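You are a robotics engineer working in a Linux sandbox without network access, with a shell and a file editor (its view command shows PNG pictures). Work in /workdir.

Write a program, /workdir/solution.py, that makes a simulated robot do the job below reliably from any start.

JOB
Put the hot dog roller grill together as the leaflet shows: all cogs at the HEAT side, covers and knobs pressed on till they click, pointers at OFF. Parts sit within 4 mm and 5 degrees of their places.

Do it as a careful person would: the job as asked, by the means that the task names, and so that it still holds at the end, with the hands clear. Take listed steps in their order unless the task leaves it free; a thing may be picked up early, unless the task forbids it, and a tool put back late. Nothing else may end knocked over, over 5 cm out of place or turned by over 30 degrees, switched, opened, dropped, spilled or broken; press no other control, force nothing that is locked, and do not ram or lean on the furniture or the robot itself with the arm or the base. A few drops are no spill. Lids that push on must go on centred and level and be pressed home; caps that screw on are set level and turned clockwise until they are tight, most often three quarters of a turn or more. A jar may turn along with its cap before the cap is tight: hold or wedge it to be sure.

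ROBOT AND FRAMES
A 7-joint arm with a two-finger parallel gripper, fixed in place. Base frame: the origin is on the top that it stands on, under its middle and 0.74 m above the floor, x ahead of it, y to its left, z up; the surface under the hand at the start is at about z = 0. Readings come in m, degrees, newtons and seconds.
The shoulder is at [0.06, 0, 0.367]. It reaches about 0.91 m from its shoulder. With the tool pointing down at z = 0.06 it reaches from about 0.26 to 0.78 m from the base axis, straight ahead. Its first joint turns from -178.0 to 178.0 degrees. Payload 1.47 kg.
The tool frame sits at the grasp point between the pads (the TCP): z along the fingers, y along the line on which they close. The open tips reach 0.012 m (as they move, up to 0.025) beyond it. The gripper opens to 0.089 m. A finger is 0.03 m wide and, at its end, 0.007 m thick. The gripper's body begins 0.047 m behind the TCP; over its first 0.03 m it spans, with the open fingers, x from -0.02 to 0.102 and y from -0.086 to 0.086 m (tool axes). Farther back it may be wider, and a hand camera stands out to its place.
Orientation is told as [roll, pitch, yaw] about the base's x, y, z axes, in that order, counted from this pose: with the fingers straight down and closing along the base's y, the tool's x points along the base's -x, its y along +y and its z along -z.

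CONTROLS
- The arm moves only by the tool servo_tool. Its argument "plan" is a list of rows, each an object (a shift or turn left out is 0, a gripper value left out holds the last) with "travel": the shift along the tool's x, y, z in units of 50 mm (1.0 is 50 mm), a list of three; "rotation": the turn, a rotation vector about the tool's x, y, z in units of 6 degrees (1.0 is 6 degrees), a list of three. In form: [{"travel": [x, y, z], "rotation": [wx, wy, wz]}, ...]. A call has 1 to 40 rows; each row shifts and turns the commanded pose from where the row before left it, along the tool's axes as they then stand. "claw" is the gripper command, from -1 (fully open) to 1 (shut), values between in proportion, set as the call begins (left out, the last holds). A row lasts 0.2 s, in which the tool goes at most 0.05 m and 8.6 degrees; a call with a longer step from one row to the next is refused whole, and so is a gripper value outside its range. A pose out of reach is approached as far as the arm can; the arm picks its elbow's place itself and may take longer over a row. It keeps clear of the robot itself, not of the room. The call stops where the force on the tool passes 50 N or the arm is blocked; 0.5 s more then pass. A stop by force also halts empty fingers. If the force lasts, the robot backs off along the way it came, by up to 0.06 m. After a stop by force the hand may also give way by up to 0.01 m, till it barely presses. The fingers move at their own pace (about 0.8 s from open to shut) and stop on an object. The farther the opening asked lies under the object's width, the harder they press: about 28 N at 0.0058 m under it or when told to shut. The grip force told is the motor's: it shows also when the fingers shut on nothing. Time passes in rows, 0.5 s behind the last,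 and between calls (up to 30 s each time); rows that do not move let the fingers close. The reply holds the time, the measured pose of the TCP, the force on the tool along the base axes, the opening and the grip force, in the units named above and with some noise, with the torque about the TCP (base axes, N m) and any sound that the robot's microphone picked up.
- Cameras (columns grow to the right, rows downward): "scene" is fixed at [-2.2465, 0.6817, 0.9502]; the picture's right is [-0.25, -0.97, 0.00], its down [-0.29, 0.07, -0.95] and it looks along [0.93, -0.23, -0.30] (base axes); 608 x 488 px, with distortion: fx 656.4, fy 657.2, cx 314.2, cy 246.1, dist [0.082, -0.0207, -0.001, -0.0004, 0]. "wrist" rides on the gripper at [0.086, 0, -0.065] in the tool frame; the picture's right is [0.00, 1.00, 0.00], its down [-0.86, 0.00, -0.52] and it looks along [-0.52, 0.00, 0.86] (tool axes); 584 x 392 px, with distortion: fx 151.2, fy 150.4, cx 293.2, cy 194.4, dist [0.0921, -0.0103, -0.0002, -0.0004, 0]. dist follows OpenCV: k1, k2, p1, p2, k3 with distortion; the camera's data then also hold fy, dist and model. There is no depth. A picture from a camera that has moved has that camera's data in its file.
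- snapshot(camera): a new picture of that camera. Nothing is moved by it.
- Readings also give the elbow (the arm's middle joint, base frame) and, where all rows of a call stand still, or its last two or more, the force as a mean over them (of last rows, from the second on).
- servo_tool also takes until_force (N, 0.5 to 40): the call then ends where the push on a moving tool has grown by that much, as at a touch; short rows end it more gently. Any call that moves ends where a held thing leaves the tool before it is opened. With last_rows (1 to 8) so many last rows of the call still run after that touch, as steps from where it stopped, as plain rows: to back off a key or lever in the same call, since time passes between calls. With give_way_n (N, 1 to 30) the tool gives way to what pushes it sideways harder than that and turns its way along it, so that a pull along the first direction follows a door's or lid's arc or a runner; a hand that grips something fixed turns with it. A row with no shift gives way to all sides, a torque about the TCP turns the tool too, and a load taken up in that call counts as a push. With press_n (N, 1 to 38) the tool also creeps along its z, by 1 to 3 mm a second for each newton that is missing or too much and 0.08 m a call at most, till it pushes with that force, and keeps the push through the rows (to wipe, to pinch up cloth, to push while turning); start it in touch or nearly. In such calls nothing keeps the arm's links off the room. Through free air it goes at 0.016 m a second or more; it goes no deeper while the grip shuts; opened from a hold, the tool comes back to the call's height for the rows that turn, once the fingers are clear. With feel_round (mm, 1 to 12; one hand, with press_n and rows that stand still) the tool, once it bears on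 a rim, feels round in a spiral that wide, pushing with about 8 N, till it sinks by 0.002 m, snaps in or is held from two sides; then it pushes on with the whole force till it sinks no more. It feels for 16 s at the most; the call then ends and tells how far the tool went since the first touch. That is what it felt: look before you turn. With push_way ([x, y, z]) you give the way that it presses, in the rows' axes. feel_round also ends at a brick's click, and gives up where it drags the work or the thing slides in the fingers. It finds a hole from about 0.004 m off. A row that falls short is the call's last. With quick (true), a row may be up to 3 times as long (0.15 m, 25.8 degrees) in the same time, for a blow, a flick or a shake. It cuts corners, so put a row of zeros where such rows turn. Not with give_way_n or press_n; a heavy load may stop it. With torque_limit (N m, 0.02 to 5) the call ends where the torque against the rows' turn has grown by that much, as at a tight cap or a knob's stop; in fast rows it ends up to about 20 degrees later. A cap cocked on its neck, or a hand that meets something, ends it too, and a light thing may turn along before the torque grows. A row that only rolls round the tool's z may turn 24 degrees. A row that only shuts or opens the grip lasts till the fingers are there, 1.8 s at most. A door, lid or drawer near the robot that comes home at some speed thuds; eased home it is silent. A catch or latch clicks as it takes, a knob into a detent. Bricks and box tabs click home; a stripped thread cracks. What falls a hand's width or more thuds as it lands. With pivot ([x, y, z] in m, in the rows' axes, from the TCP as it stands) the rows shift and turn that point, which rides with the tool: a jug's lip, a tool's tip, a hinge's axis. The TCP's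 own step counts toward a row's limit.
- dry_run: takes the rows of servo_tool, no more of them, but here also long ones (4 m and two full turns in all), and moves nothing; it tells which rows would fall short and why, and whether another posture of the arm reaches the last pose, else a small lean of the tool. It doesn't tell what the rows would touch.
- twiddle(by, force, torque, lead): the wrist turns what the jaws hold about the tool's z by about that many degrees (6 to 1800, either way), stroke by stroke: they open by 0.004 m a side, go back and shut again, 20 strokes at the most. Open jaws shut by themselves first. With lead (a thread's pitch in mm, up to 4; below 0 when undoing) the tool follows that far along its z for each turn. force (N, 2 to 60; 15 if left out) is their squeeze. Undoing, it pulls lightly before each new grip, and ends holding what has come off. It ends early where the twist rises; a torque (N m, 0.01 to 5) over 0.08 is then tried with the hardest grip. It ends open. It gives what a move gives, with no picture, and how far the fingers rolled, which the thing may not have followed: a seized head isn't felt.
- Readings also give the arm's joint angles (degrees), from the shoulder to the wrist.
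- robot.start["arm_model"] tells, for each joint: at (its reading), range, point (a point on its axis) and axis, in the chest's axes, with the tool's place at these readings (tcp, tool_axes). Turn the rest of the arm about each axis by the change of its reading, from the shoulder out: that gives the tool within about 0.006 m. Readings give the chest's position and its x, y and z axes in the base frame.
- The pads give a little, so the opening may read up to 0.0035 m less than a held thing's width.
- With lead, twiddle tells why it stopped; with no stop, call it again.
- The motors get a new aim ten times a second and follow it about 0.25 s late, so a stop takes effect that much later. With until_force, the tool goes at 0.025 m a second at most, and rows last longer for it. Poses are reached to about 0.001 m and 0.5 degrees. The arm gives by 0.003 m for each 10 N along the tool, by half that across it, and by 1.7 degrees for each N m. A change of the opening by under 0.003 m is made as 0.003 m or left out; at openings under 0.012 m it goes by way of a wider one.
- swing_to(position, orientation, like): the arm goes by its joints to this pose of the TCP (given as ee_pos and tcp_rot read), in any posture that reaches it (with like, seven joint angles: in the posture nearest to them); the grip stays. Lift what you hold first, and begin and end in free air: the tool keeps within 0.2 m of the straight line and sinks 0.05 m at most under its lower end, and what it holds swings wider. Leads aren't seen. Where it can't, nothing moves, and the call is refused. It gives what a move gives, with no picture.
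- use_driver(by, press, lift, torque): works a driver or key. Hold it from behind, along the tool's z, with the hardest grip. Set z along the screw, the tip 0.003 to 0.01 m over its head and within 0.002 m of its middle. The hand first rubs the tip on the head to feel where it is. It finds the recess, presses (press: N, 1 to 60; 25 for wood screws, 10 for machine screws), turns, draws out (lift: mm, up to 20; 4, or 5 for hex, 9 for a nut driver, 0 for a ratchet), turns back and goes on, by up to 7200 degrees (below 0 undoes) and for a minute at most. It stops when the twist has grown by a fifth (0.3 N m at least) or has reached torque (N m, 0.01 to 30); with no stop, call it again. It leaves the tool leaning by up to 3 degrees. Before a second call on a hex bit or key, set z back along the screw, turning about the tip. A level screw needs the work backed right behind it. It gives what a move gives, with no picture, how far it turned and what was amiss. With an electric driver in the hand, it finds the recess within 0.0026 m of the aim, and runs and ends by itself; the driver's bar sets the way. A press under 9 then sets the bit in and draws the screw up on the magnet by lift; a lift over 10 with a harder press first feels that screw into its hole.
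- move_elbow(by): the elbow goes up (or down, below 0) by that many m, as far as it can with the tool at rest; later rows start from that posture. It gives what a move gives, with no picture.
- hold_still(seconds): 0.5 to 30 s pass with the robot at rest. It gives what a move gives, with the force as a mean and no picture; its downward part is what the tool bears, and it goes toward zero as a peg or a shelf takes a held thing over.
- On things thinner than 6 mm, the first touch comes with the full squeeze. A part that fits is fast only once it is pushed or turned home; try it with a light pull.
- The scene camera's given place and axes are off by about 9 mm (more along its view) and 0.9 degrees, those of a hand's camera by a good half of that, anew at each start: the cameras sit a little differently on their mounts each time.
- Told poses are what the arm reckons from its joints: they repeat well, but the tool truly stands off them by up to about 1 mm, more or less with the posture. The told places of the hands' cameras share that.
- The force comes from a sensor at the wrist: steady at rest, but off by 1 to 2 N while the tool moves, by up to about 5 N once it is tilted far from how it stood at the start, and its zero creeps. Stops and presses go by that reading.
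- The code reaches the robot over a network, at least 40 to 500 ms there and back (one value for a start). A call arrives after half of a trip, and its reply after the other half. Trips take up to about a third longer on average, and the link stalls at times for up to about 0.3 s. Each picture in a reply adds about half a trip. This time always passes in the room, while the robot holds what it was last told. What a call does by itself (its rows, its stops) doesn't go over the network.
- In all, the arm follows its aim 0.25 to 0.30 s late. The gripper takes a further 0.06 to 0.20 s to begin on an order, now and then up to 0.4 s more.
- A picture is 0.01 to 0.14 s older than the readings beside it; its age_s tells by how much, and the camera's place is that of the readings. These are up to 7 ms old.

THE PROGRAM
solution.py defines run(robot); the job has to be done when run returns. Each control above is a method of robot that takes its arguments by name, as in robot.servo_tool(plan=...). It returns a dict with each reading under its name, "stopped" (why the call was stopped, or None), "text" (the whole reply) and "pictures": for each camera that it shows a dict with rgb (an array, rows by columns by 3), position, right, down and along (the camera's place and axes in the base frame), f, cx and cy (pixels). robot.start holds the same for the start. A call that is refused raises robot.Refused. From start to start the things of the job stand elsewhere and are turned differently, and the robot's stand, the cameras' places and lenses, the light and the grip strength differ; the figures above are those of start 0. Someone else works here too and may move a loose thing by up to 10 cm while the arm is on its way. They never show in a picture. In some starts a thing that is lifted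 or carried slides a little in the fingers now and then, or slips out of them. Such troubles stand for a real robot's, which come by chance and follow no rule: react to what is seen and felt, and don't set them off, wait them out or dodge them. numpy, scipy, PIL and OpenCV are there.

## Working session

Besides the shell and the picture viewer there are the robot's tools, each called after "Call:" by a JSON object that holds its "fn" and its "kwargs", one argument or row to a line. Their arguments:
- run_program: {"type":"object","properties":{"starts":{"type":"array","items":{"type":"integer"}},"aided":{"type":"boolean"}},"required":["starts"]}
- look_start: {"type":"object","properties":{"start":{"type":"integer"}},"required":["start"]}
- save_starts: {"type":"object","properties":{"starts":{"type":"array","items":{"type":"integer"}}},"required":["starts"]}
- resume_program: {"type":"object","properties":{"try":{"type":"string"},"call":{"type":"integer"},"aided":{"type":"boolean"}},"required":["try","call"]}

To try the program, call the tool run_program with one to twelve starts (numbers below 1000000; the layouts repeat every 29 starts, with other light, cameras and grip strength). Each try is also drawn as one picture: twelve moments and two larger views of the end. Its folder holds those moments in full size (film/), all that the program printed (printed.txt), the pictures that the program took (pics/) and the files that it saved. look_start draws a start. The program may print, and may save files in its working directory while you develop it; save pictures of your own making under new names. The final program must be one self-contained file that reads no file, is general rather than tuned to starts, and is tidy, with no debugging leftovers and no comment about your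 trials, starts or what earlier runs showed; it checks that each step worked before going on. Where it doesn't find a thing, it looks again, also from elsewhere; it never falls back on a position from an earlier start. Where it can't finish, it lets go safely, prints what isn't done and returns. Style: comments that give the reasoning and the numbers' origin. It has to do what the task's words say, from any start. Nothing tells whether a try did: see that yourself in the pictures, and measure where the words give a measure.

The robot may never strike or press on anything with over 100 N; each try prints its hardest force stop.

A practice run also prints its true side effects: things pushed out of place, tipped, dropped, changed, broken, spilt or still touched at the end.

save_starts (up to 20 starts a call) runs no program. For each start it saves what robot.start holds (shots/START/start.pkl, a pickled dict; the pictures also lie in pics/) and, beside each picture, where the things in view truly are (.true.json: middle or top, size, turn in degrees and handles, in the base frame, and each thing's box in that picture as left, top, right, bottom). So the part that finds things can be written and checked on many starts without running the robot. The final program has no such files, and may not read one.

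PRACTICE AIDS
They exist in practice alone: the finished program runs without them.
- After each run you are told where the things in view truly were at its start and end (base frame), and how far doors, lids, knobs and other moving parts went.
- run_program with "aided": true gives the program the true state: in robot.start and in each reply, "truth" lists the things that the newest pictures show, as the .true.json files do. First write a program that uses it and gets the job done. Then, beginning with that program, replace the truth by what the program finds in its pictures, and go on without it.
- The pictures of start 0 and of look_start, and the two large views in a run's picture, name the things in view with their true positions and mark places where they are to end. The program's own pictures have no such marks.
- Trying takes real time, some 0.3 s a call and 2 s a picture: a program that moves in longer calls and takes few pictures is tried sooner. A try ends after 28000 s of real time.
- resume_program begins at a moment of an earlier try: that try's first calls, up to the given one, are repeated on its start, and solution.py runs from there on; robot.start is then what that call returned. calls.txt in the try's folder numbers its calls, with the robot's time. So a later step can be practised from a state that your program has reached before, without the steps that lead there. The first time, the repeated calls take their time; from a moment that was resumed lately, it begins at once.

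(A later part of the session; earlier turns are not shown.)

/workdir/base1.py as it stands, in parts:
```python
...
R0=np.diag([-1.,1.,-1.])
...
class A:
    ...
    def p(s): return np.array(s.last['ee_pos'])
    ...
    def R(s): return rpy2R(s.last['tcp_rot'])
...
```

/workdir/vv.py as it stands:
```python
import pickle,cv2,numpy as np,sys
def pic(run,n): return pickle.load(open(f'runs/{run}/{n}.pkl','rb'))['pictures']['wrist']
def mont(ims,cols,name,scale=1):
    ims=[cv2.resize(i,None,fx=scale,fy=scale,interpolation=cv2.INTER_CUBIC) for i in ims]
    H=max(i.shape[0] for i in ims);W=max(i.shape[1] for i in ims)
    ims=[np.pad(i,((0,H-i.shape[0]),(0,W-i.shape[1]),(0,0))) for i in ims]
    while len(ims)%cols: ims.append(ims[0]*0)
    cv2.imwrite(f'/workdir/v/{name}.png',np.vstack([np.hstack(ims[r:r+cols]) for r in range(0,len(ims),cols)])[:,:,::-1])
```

```bash
cd /workdir/runs/006_start2; cut -c1-260 printed.txt | head -75
```

```text
go [0.42 0.   0.36] [ 0.  0. 90.] -> [0.4196, -0.0, 0.361] [-0.2, 0.1, 90.1] None [23.8, -24.5, -20.5, 133.5, -9.0, 69.5, 98.0] [0.0, 0.2, 0.0] 0.0888
go [0.42 0.   0.36] [  0.   0. 180.] -> [0.4193, 0.0005, 0.3604] [0.0, 0.1, 179.9] None [42.9, -28.9, -36.1, 133.1, -17.4, 71.7, 16.0] [-0.1, 0.1, 0.1] 0.0888
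time_s: 12.6
ee_pos: [0.4195, 0.0004, 0.3603]
tcp_rot: [0.0, 0.0, 179.9]
force: [-0.1, 0.4, 0.0]
moment: [-0.05, -0.01, -0.01]
finger_gap: 0.0888
grasp_force: 0.1
joint angles: [32.9, -26.0, -28.1, 133.3, -12.7, 70.4, 11.7]
elbow: [0.0011, -0.068, 0.651]
out of reach, approached as far as the arm can: row 1
chest position: [-0.0, -0.0, 0.367]
chest axes: [[1.0, 0.0, 0.0], [0.0, 1.0, 0.0], [0.0, 0.0, 1.0]]
go [ 0.3841 -0.0733  0.3   ] [   0.    0. -140.] -> [0.3838, -0.0731, 0.2992] [-0.3, -0.1, -140.2] None [33.2, -33.9, -41.5, 144.7, -24.0, 64.4, -31.8] [-0.1, 0.1, -0.2] 0.0888
go [ 0.4051 -0.0557  0.22  ] [  -0.   20. -140.] -> [0.4054, -0.0562, 0.2203] [-0.2, 20.0, -139.8] None [37.7, -34.5, -60.9, 159.8, -24.5, 30.6, -40.8] [0.2, 0.0, -0.7] 0.0888
go [0.3947 0.0479 0.3   ] [  0.   0. 130.] -> [0.3952, 0.0484, 0.2996] [-0.3, 0.2, 130.0] None [23.5, -25.0, -14.3, 145.1, -7.0, 59.1, 64.2] [0.1, 0.1, 0.0] 0.0888
go [0.4123 0.0269 0.22  ] [  0.  20. 130.] -> [0.4113, 0.0261, 0.2201] [0.4, 20.1, 130.2] None [13.8, -17.6, -2.8, 157.3, -33.4, 35.2, 87.7] [-0.1, -0.1, 0.0] 0.0888
go [ 0.5053 -0.0839  0.3   ] [  0.   0. -50.] -> [0.5048, -0.0842, 0.3002] [0.2, 0.0, -50.3] None [36.2, -2.3, -46.6, 123.3, -1.8, 58.2, -139.0] [-0.3, 0.2, -0.1] 0.0888
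go [ 0.4877 -0.0629  0.22  ] [  0.  20. -50.] -> [0.4874, -0.0627, 0.2199] [-0.1, 19.9, -50.1] None [29.6, 18.4, -46.8, 117.3, 25.4, 69.7, -160.8] [-0.2, 0.4, -0.1] 0.0888
go [ 0.5053 -0.0839  0.15  ] [  0.   0. -50.] -> [0.5054, -0.0843, 0.1498] [-0.1, 0.0, -49.9] None [35.1, 20.4, -45.3, 131.0, 24.3, 36.9, -158.3] [-0.2, 0.4, -0.2] 0.0888
go [ 0.3841 -0.0733  0.15  ] [   0.    0. -140.] -> [0.3847, -0.0727, 0.1502] [-0.2, 0.1, -140.0] None [96.0, 15.5, -104.0, 155.4, 29.9, 32.0, -74.5] [-0.2, 0.1, -0.2] 0.0888
go [0.3947 0.0479 0.15  ] [  0.   0. 130.] -> [0.3944, 0.048, 0.1495] [0.0, 0.1, 130.0] None [105.9, 40.2, -91.7, 151.1, 58.9, 48.6, 16.0] [-0.1, 0.1, -0.1] 0.0888
go [ 0.2368 -0.0533  0.135 ] [   0.    0. -140.] -> [0.2624, -0.0365, 0.1376] [-0.1, -0.1, -155.1] None [114.0, 87.4, -96.8, 174.2, 82.9, 88.3, -85.1] [0.1, 0.3, -0.2] 0.0888
go [0.3134 0.011  0.135 ] [   0.    0. -140.] -> [0.3137, 0.0114, 0.1357] [0.1, 0.1, -140.0] None [113.8, 86.3, -94.4, 164.8, 85.0, 87.5, -91.1] [-0.2, 0.3, -0.1] 0.0888
go [0.3977 0.0817 0.135 ] [   0.    0. -140.] -> [0.3971, 0.0818, 0.1345] [0.1, 0.1, -140.0] None [106.3, 85.8, -92.0, 146.8, 86.1, 87.5, -80.5] [0.0, 0.0, 0.0] 0.0888
go [0.4133 0.0164 0.135 ] [   0.    0. -140.] -> [0.4139, 0.0159, 0.1346] [0.1, 0.1, -140.0] None [94.0, 85.1, -91.8, 145.4, 85.9, 87.0, -91.4] [0.1, 0.3, 0.0] 0.0888
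go [ 0.2907 -0.0864  0.135 ] [   0.    0. -140.] -> [0.2907, -0.0857, 0.1355] [-0.2, -0.3, -140.0] None [92.6, 85.0, -94.7, 166.0, 83.9, 86.3, -113.4] [-0.1, 0.2, -0.1] 0.0888
go [ 0.355 -0.163  0.135] [   0.    0. -140.] -> [0.3543, -0.1632, 0.135] [-0.2, 0.2, -140.0] None [65.2, 82.8, -92.0, 148.7, 84.6, 85.1, -123.4] [-0.3, 0.3, 0.0] 0.0888
go [ 0.3782 -0.2218  0.135 ] [   0.    0. -140.] -> [0.3786, -0.2219, 0.1352] [0.4, 0.0, -139.9] None [51.2, 82.6, -90.6, 139.0, 84.9, 84.6, -127.7] [0.1, 0.3, -0.1] 0.0888
go [ 0.4548 -0.1575  0.135 ] [   0.    0. -140.] -> [0.455, -0.1567, 0.1351] [-0.2, -0.2, -139.8] None [58.1, 83.1, -90.0, 131.0, 84.5, 85.6, -112.9] [-0.2, 0.0, -0.3] 0.0888
go [ 0.5391 -0.0868  0.135 ] [   0.    0. -140.] -> [0.5393, -0.0878, 0.1354] [0.0, 0.2, -140.1] None [59.9, 83.6, -89.0, 118.2, 85.1, 86.1, -97.9] [-0.2, 0.1, 0.0] 0.0888
go [ 0.4775 -0.0602  0.135 ] [   0.    0. -140.] -> [0.4775, -0.0601, 0.1348] [0.0, -0.1, -140.1] None [72.2, 83.5, -90.2, 131.9, 85.0, 85.8, -99.4] [-0.1, 0.1, -0.1] 0.0888
go [0.4753 0.0763 0.135 ] [  0.   0. 130.] -> [0.4755, 0.0764, 0.1346] [0.1, -0.1, 129.9] None [90.5, 86.4, -91.1, 131.6, 86.5, 88.5, 9.0] [-0.1, 0.1, -0.1] 0.0888
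go [0.414  0.0249 0.135 ] [  0.   0. 130.] -> [0.4146, 0.0246, 0.1353] [-0.1, 0.0, 130.0] None [95.0, 86.2, -92.1, 145.1, 86.2, 88.1, -0.1] [-0.1, 0.2, 0.0] 0.0888
go [ 0.3527 -0.0265  0.135 ] [  0.   0. 130.] -> [0.3525, -0.026, 0.1341] [-0.1, 0.0, 130.0] None [97.2, 86.4, -93.0, 157.0, 85.9, 87.9, -9.8] [-0.1, 0.3, 0.0] 0.0888
go [ 0.4247 -0.1123  0.135 ] [  0.   0. -50.] -> [0.4242, -0.1124, 0.1349] [0.0, 0.1, -49.9] None [57.9, 21.5, -70.9, 145.1, 38.6, 33.8, -175.4] [-0.2, 0.1, 0.1] 0.0888
go [ 0.486  -0.0609  0.135 ] [  0.   0. -50.] -> [0.487, -0.0611, 0.1343] [0.0, 0.1, -49.9] None [47.8, 23.5, -54.2, 135.2, 34.0, 35.5, -162.8] [0.0, 0.2, 0.1] 0.0888
go [ 0.5473 -0.0095  0.135 ] [  0.   0. -50.] -> [0.547, -0.0093, 0.1349] [-0.2, -0.4, -49.9] None [46.9, 31.7, -48.8, 122.8, 36.4, 41.0, -156.4] [-0.1, 0.2, -0.3] 0.0888
go [ 0.4823 -0.1032  0.14  ] [  0.   0. -50.] -> [0.4817, -0.1028, 0.14] [0.3, -0.1, -50.1] None [40.4, 21.5, -52.6, 135.2, 30.9, 35.0, -166.1] [-0.1, 0.3, -0.1] 0.0888
go [ 0.4699 -0.0013  0.14  ] [ 0.  0. 40.] -> [0.4706, -0.001, 0.1404] [0.1, 0.2, 39.9] None [81.1, 59.4, -83.6, 135.0, 71.0, 64.8, 92.3] [-0.4, 0.3, -0.1] 0.0888
go [ 0.3933 -0.0656  0.14  ] [ 0.  0. 40.] -> [0.3925, -0.066, 0.1395] [0.1, 0.0, 39.9] None [83.6, 57.2, -89.7, 149.3, 72.0, 62.2, 79.0] [-0.1, 0.1, -0.1] 0.0888
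go [ 0.3419 -0.0043  0.14  ] [ 0.  0. 40.] -> [0.3423, -0.0044, 0.1396] [0.1, 0.0, 39.9] None [106.6, 59.3, -95.8, 160.1, 73.3, 63.4, 88.9] [-0.1, 0.1, -0.3] 0.0888
go [ 0.4447 -0.1268  0.14  ] [ 0.  0. 40.] -> [0.4449, -0.1267, 0.1408] [0.1, 0.0, 39.9] None [63.7, 57.2, -83.5, 136.2, 69.9, 63.0, 74.4] [-0.2, 0.0, 0.0] 0.0888
go [ 0.4449 -0.1267  0.2208] [ 0.1  0.  39.9] -> [0.4441, -0.1261, 0.2208] [0.1, 0.0, 40.0] None [70.2, 55.1, -97.7, 134.5, 59.1, 71.3, 78.5] [-0.1, 0.0, -0.1] 0.0888
go [0.25 0.26 0.22] [   0.    0. -137.] -> [0.249, 0.259, 0.219] [0.3, 0.1, -136.7] None [172.5, 38.9, -117.8, 153.1, 41.9, 55.6, -21.6] [-0.1, 0.0, -0.4] 0.0888
go [0.25 0.26 0.1 ] [   0.    0. -137.] -> [0.2498, 0.2602, 0.1] [-0.1, 0.0, -137.1] None [135.3, 23.2, -71.1, 155.0, 54.0, 27.6, -27.8] [0.0, 0.0, -0.2] 0.0888
go [0.22  0.22  0.075] [   0.    0. -137.] -> [0.2202, 0.2198, 0.0756] [-0.1, 0.0, -137.1] None [131.6, 18.9, -61.8, 162.4, 64.3, 18.6, -34.9] [-0.2, 0.0, -0.1] 0.0888
go [0.24 0.24 0.14] [  0.   0. 133.] -> [0.2399, 0.2403, 0.1394] [-0.1, 0.1, 133.2] None [162.3, 30.2, -99.3, 159.6, 52.7, 38.6, 62.6] [0.0, 0.2, -0.2] 0.0888
go [0.24 0.24 0.14] [  0.   0. -47.] -> [0.2396, 0.2407, 0.1394] [-0.1, 0.0, -46.9] None [167.5, 21.7, -105.8, 160.8, 41.6, 32.5, -109.4] [-0.1, 0.2, -0.1] 0.0888
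go [0.24 0.24 0.25] [   0.    0. -137.] -> [0.2398, 0.2396, 0.1991] [-0.2, 0.1, -95.8] None [175.2, 38.9, -118.5, 158.0, 44.3, 52.5, -64.6] [0.0, 0.3, -0.2] 0.0888
go [ 0.55 -0.3   0.25] [  0.   0. 150.] -> [0.2736, 0.2344, 0.2024] [-0.1, 0.0, -102.9] None [165.4, 36.9, -115.3, 154.7, 43.4, 52.3, -62.4] [-0.3, 0.3, 0.0] 0.0888
go [ 0.55 -0.27  0.06] [  0.   0. 150.] -> [0.471, -0.1348, 0.0979] [0.3, -0.5, 176.8] stopped in row 13: the force on the tool passed its limit at 50 N (the readings are from after the stop); the commanded pose is now the measured one [120.1, -25.8, -141.1, 1
go [ 0.57  -0.29   0.035] [  0.   0. 150.] -> [0.4835, -0.1572, 0.087] [0.6, -0.8, 172.8] stopped in row 3: the force on the tool passed its limit at 50 N (the readings are from after the stop); the commanded pose is now the measured one [121.7, -29.9, -144.2,
go [ 0.6  -0.42  0.1 ] [  0.   0. 150.] -> [0.5839, -0.3672, 0.0877] [-1.5, -1.9, 156.3] stopped in row 9: the force on the tool passed its limit at 50 N (the readings are from after the stop); the commanded pose is now the measured one [124.0, -57.2, -150.2, 
go [ 0.58 -0.4   0.05] [  0.   0. 110.] -> [0.5879, -0.3887, 0.0651] [-1.6, 1.5, 114.1] stopped in row 9: the force on the tool passed its limit at 50 N (the readings are from after the stop); the commanded pose is now the measured one [123.9, -59.4, -152.5, 7
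go [ 0.66 -0.16  0.08] [  0.   0. 137.] -> [0.6607, -0.1598, 0.0778] [-0.3, -0.2, 136.5] None [139.7, -55.0, -147.1, 86.3, -35.4, 49.4, 48.4] [-0.2, 0.2, -0.1] 0.0867
go [ 0.66 -0.13  0.05] [  0.   0. 137.] -> [0.661, -0.1425, 0.0607] [1.6, 0.8, 137.0] None [142.7, -56.1, -148.6, 86.7, -38.1, 48.3, 52.0] [-6.3, -11.3, 17.4] 0.0893
go [ 0.5  -0.35  0.1 ] [  0.   0. 150.] -> [0.5914, -0.2136, 0.066] [-1.6, -0.3, 144.4] stopped in row 5: the force on the tool passed its limit at 50 N (the readings are from after the stop); the commanded pose is now the measured one [126.5, -49.9, -145.0, 1
go [ 0.5  -0.35  0.1 ] [  0.   0. 150.] -> [0.4994, -0.3508, 0.1004] [0.1, -0.1, 149.8] None [108.2, -44.3, -142.7, 104.0, -37.2, 44.7, 15.4] [-0.1, 0.2, 0.0] 0.0669
go [ 0.5  -0.35  0.1 ] [  0.   0. 150.] -> [0.5004, -0.3502, 0.1001] [0.1, -0.1, 149.8] None [108.4, -44.3, -142.7, 103.9, -37.2, 44.7, 15.4] [-0.1, 0.2, -0.1] 0.044
go [ 0.5  -0.35  0.1 ] [  0.   0. 150.] -> [0.4996, -0.3499, 0.1001] [-0.1, 0.2, 150.1] None [108.0, -44.3, -142.5, 104.3, -37.2, 44.3, 15.1] [-0.2, 0.2, -0.2] 0.0307
go [ 0.5  -0.35  0.1 ] [  0.   0. 150.] -> [0.4996, -0.3498, 0.1] [-0.1, 0.2, 150.1] None [108.0, -44.3, -142.5, 104.3, -37.2, 44.3, 15.1] [-0.1, 0.1, -0.1] 0.0221
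go [ 0.5  -0.35  0.1 ] [  0.   0. 150.] -> [0.5006, -0.3502, 0.1001] [0.3, -0.2, 150.1] None [108.5, -44.4, -142.7, 103.7, -37.4, 44.9, 15.4] [-0.3, 0.0, -0.4] 0.0128
go [ 0.5  -0.35  0.1 ] [  0.   0. 150.] -> [0.4998, -0.3506, 0.1] [-0.1, 0.2, 150.1] None [107.9, -44.4, -142.5, 104.2, -37.3, 44.4, 15.0] [-0.2, 0.2, 0.0] 0.0
```

View /workdir/runs/006_start2/film.png

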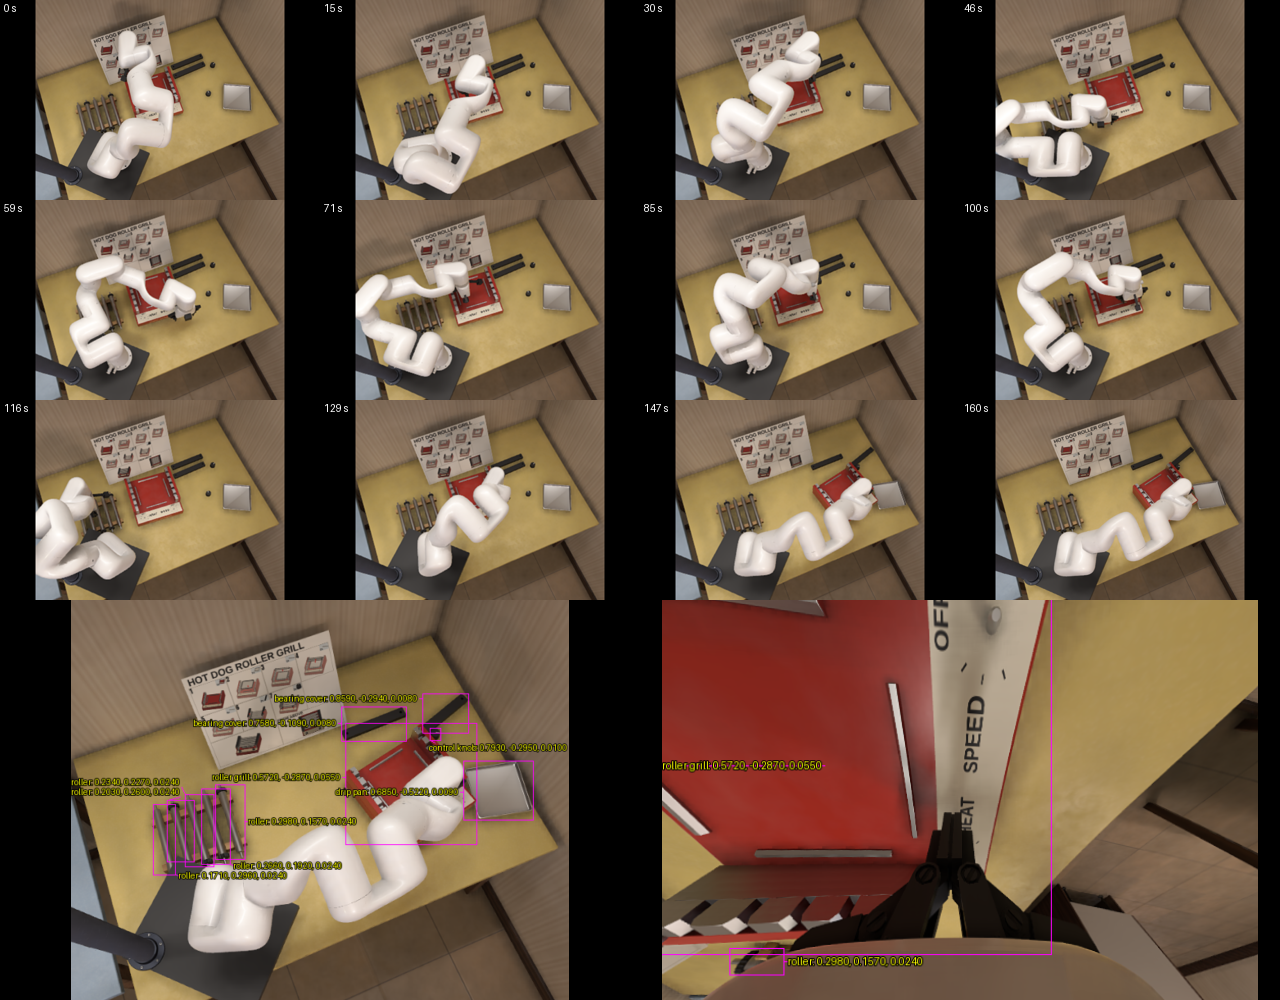

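```bash
cd /workdir; python3 -c "
from vv import *
mont([pic('006_start2',f'g{n:02d}')['rgb'][:300] for n in [10,11,12,13,15,16,17,18]],2,'a',1.6)
mont([pic('006_start2',f'g{n:02d}')['rgb'][:300] for n in [19,20,21,23,26,27,28,29]],2,'b',1.6)
"; ls runs/006_start2
```

```text
c0.pkl
c1.pkl
c2.pkl
calls.txt
f-0.5.pkl
f-1.pkl
f0.3.pkl
f0.5.pkl
f0.7.pkl
f0.pkl
f1.pkl
film
film.png
g00.pkl
g01.pkl
g02.pkl
g03.pkl
g04.pkl
g05.pkl
g06.pkl
g07.pkl
g08.pkl
g09.pkl
g10.pkl
g11.pkl
g12.pkl
g13.pkl
g14.pkl
g15.pkl
g16.pkl
g17.pkl
g18.pkl
g19.pkl
g20.pkl
g21.pkl
g22.pkl
g23.pkl
g24.pkl
g25.pkl
g26.pkl
g27.pkl
g28.pkl
g29.pkl
k0.pkl
k1.pkl
p0.pkl
p1.pkl
pics
printed.txt
r0.pkl
r1.pkl
r2.pkl
r3.pkl
r4.pkl
solution.py
```

View /workdir/v/a.png

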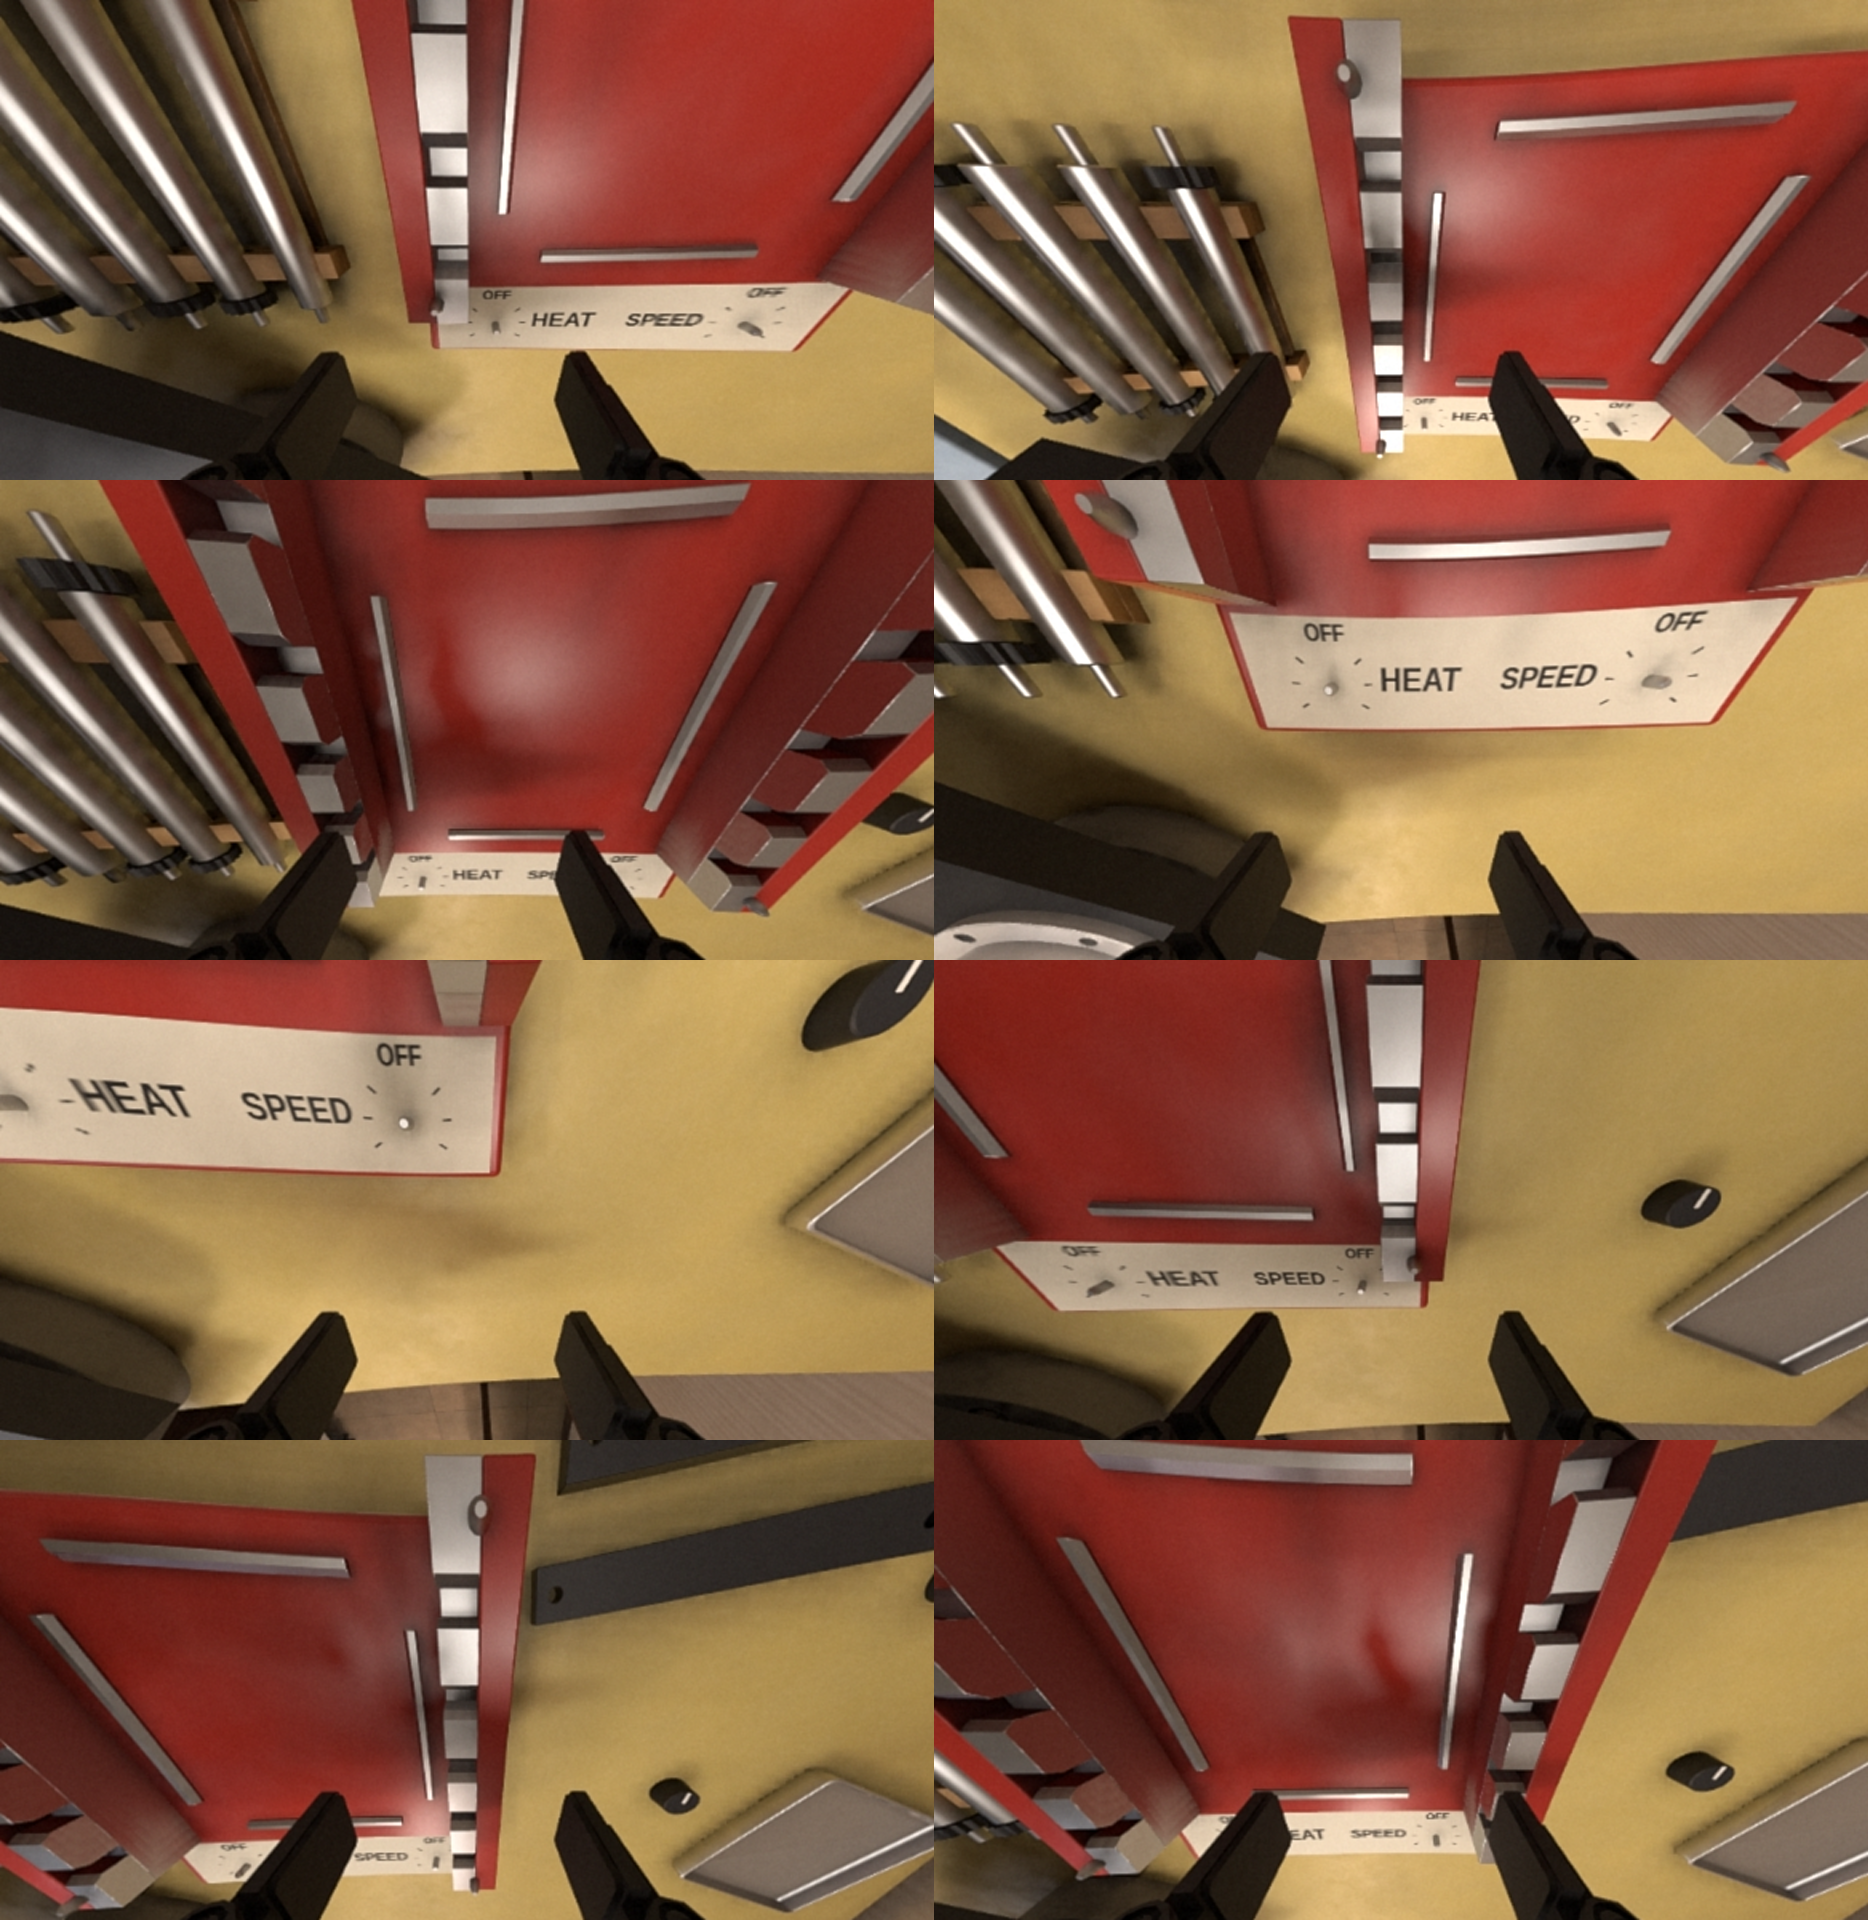

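View /workdir/v/b.png

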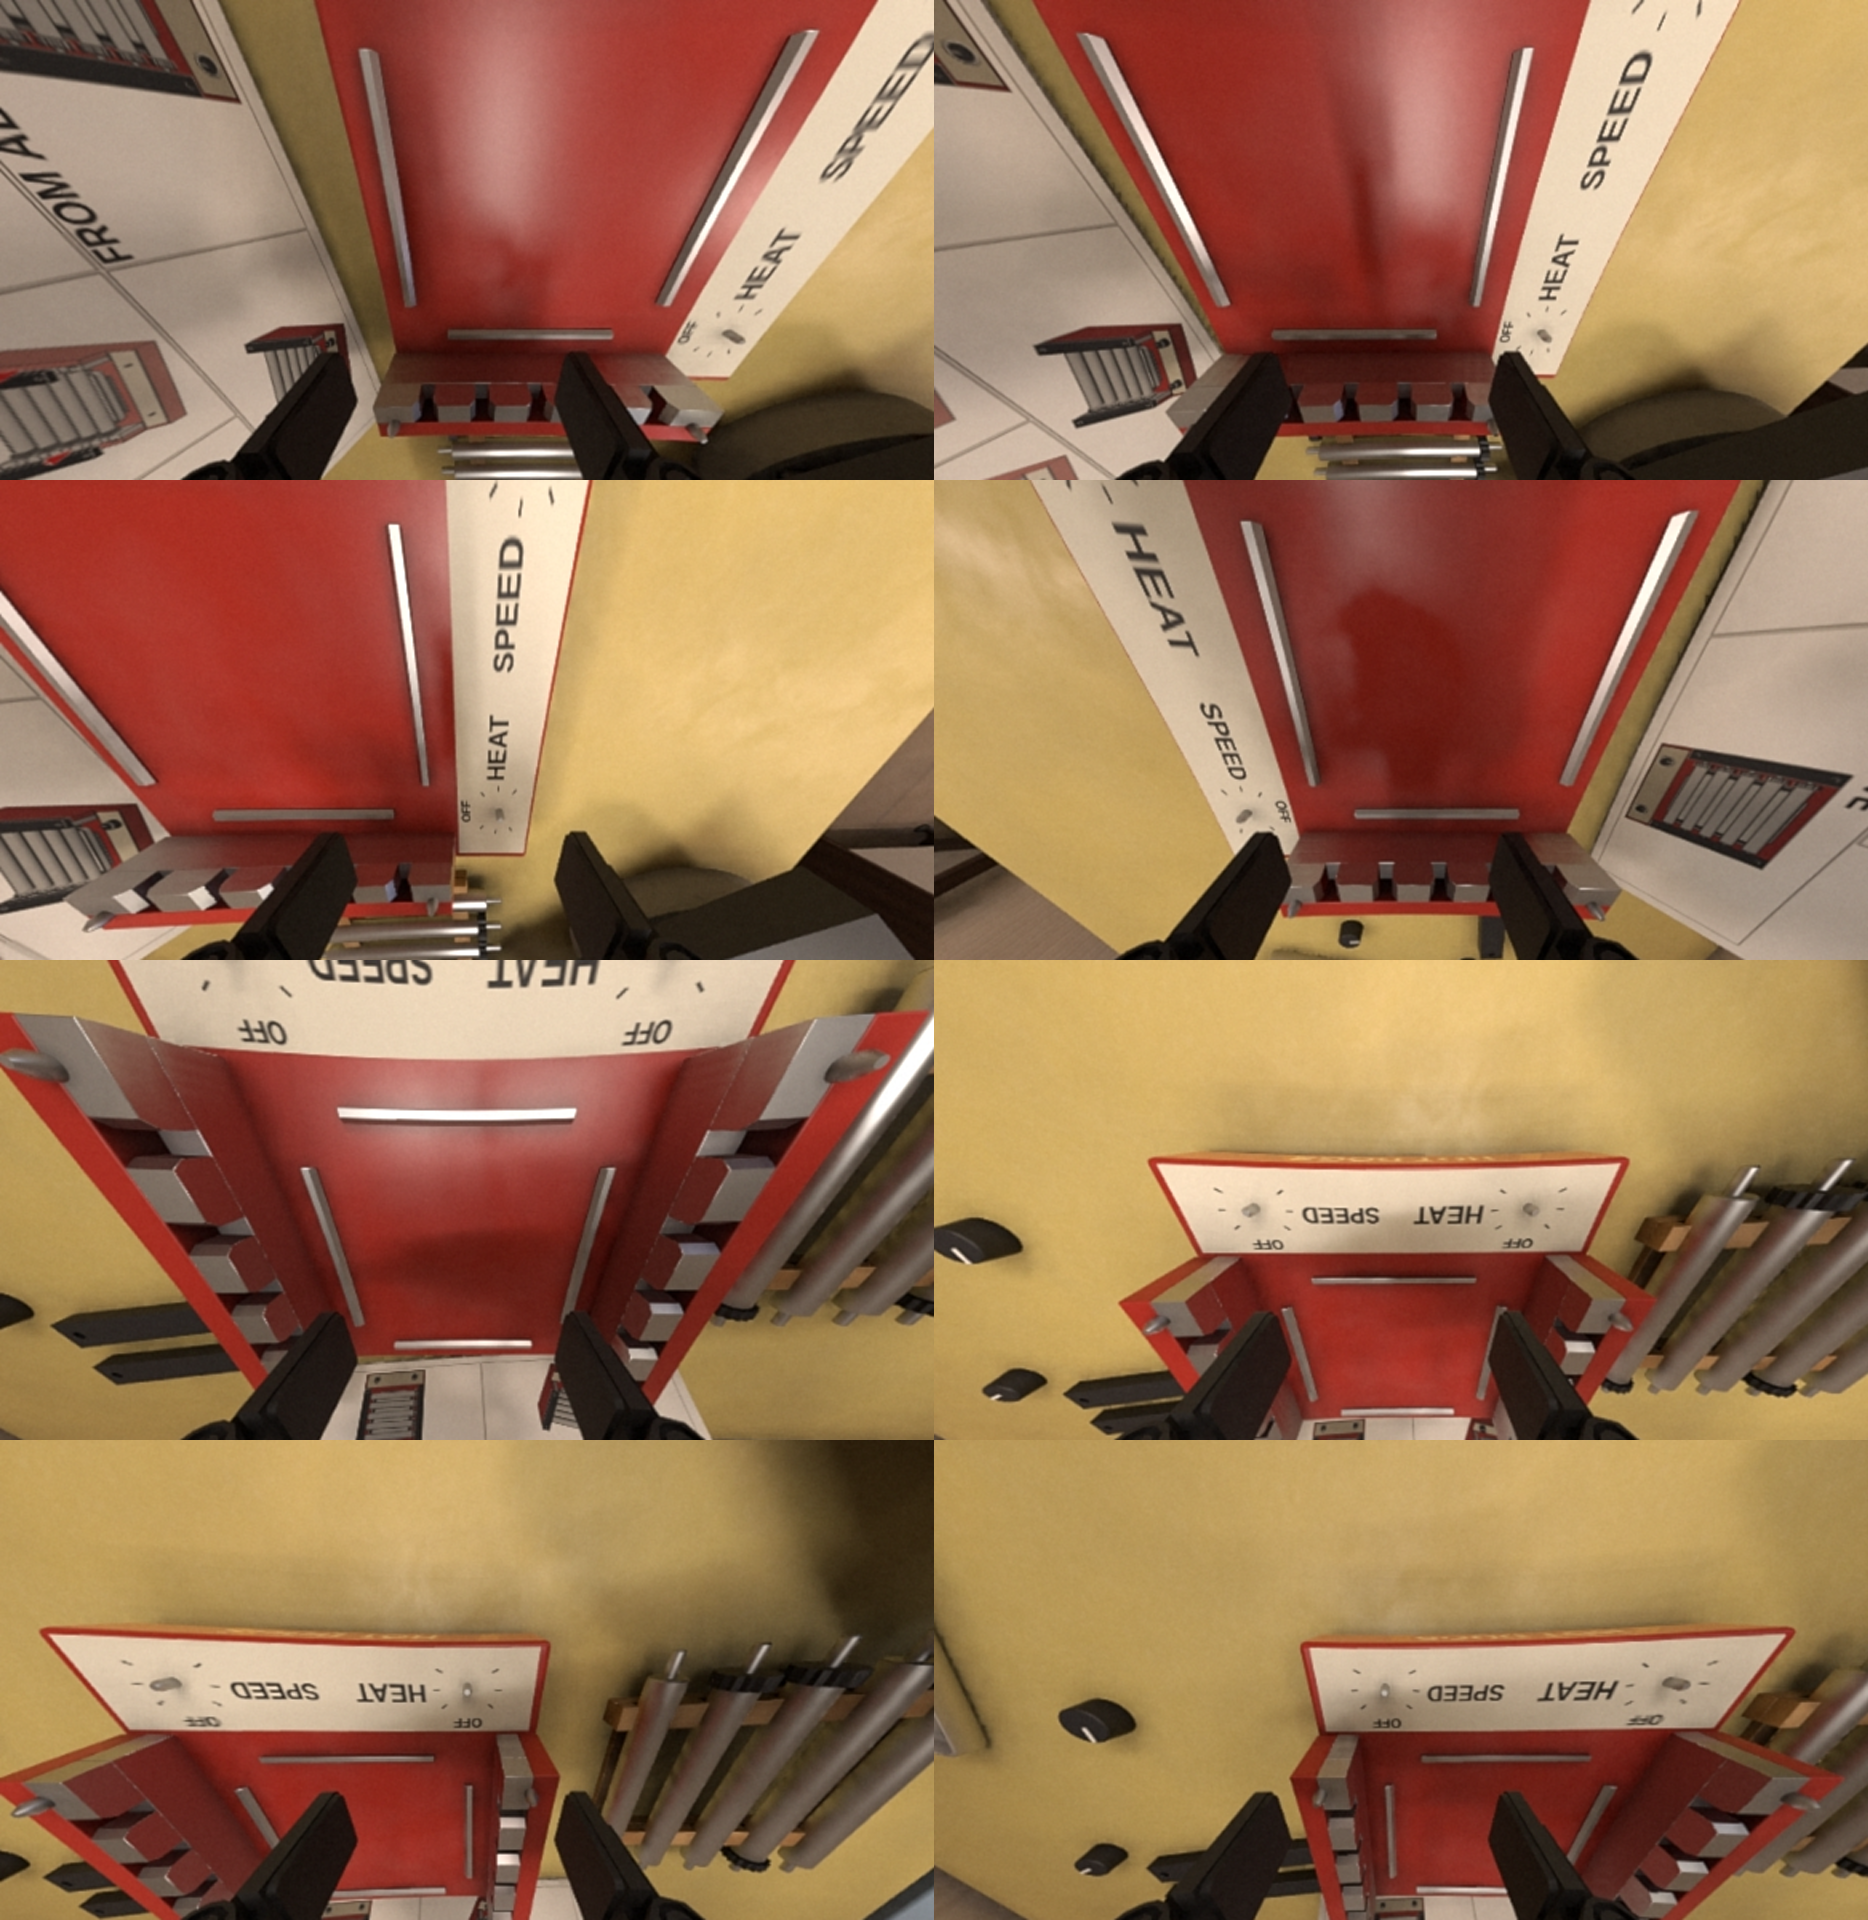

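```bash
cd /workdir; cat > geo.py <<'E'
import numpy as np, cv2, pickle
from scipy.spatial.transform import Rotation as Rot
from scipy.ndimage import map_coordinates
def Rz(a): 
    c,s=np.cos(np.radians(a)),np.sin(np.radians(a)); return np.array([[c,-s,0],[s,c,0],[0,0,1.]])
class Cam:
    def __init__(s,p):
        s.rgb=p['rgb']; s.c0=np.array(p['position'],float)
        M=np.array([p['right'],p['down'],p['along']],float).T
        u,_,vt=np.linalg.svd(M); s.R0=u@vt
        s.f=np.array([p['f'],p['fy']]); s.pp=np.array([p['cx'],p['cy']]); s.d=np.array(p['dist'],float)
        s.set(np.zeros(6))
    def set(s,h):
        s.c=s.c0+s.R0@h[:3]; s.R=s.R0@Rot.from_rotvec(h[3:6]).as_matrix()
    def proj(s,P):
        q=(P-s.c)@s.R; z=np.maximum(q[...,2],1e-4)
        x,y=q[...,0]/z,q[...,1]/z; r2=x*x+y*y; k1,k2,p1,p2,_=s.d
        g=1+k1*r2+k2*r2*r2
        u=np.stack([x*g+2*p1*x*y+p2*(r2+2*x*x),y*g+p1*(r2+2*y*y)+2*p2*x*y],-1)*s.f+s.pp
        u[r2>5]=-1000
        return u
    def ray(s,uv):
        uv=np.asarray(uv,float).reshape(-1,1,2)
        K=np.array([[s.f[0],0,s.pp[0]],[0,s.f[1],s.pp[1]],[0,0,1]])
        xy=cv2.undistortPointsIter(uv,K,s.d,None,None,(cv2.TERM_CRITERIA_COUNT,30,0)).reshape(-1,2)
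        d=np.c_[xy,np.ones(len(xy))]@s.R.T
        return d/np.linalg.norm(d,axis=1)[:,None]
    def ortho(s,O,ex,ey,w,h,res):
        a=(np.arange(int(w/res))+.5)*res; b=(np.arange(int(h/res))+.5)*res
        P=O+a[None,:,None]*ex+b[:,None,None]*ey
        u=s.proj(P).astype(np.float32)
        return cv2.remap(s.rgb,u[...,0],u[...,1],cv2.INTER_CUBIC)
def load(run,n):
    d=pickle.load(open(f'/workdir/runs/{run}/{n}.pkl','rb')); c=Cam(d['pictures']['wrist']); c.info=d; return c
E
cat > ba0.py <<'E'
from geo import *
from vv import mont
from scipy.optimize import least_squares
cams=[load('006_start2',f'g{n:02d}') for n in range(30)]
G=np.array([0.45,-0.018,0]); RG=Rz(-50)
# match the panel print between views in a rectified plane
def orth(c,z): return c.ortho(G+RG@[-0.15,-0.05,z],RG[:,0],-RG[:,1],0.3,0.11,0.0005)
h=np.zeros(6); z=0.04
use=[0,1,2,3,4,5,6,7,8,9,10,13,14,15,16,20,21,23,25,27,28,29]
for it in range(4):
    for c in cams: c.set(h)
    O=[cv2.cvtColor(orth(c,z),cv2.COLOR_RGB2GRAY).astype(np.float32) for c in cams]
    if it==0: mont([orth(cams[i],z) for i in use],3,'a')
    ref=O[13]
    obs=[]
    # text patches
    if it==0: pts=None
    sc=[]
    dark=cv2.GaussianBlur(ref,(0,0),8)-ref
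    if it==0:
        cv2.imwrite('v/b.png',ref)
    break
E
python3 ba0.py
```

```text
[ WARN:0@1.285] global loadsave.cpp:1063 imwrite_ Unsupported depth image for selected encoder is fallbacked to CV_8U.
```

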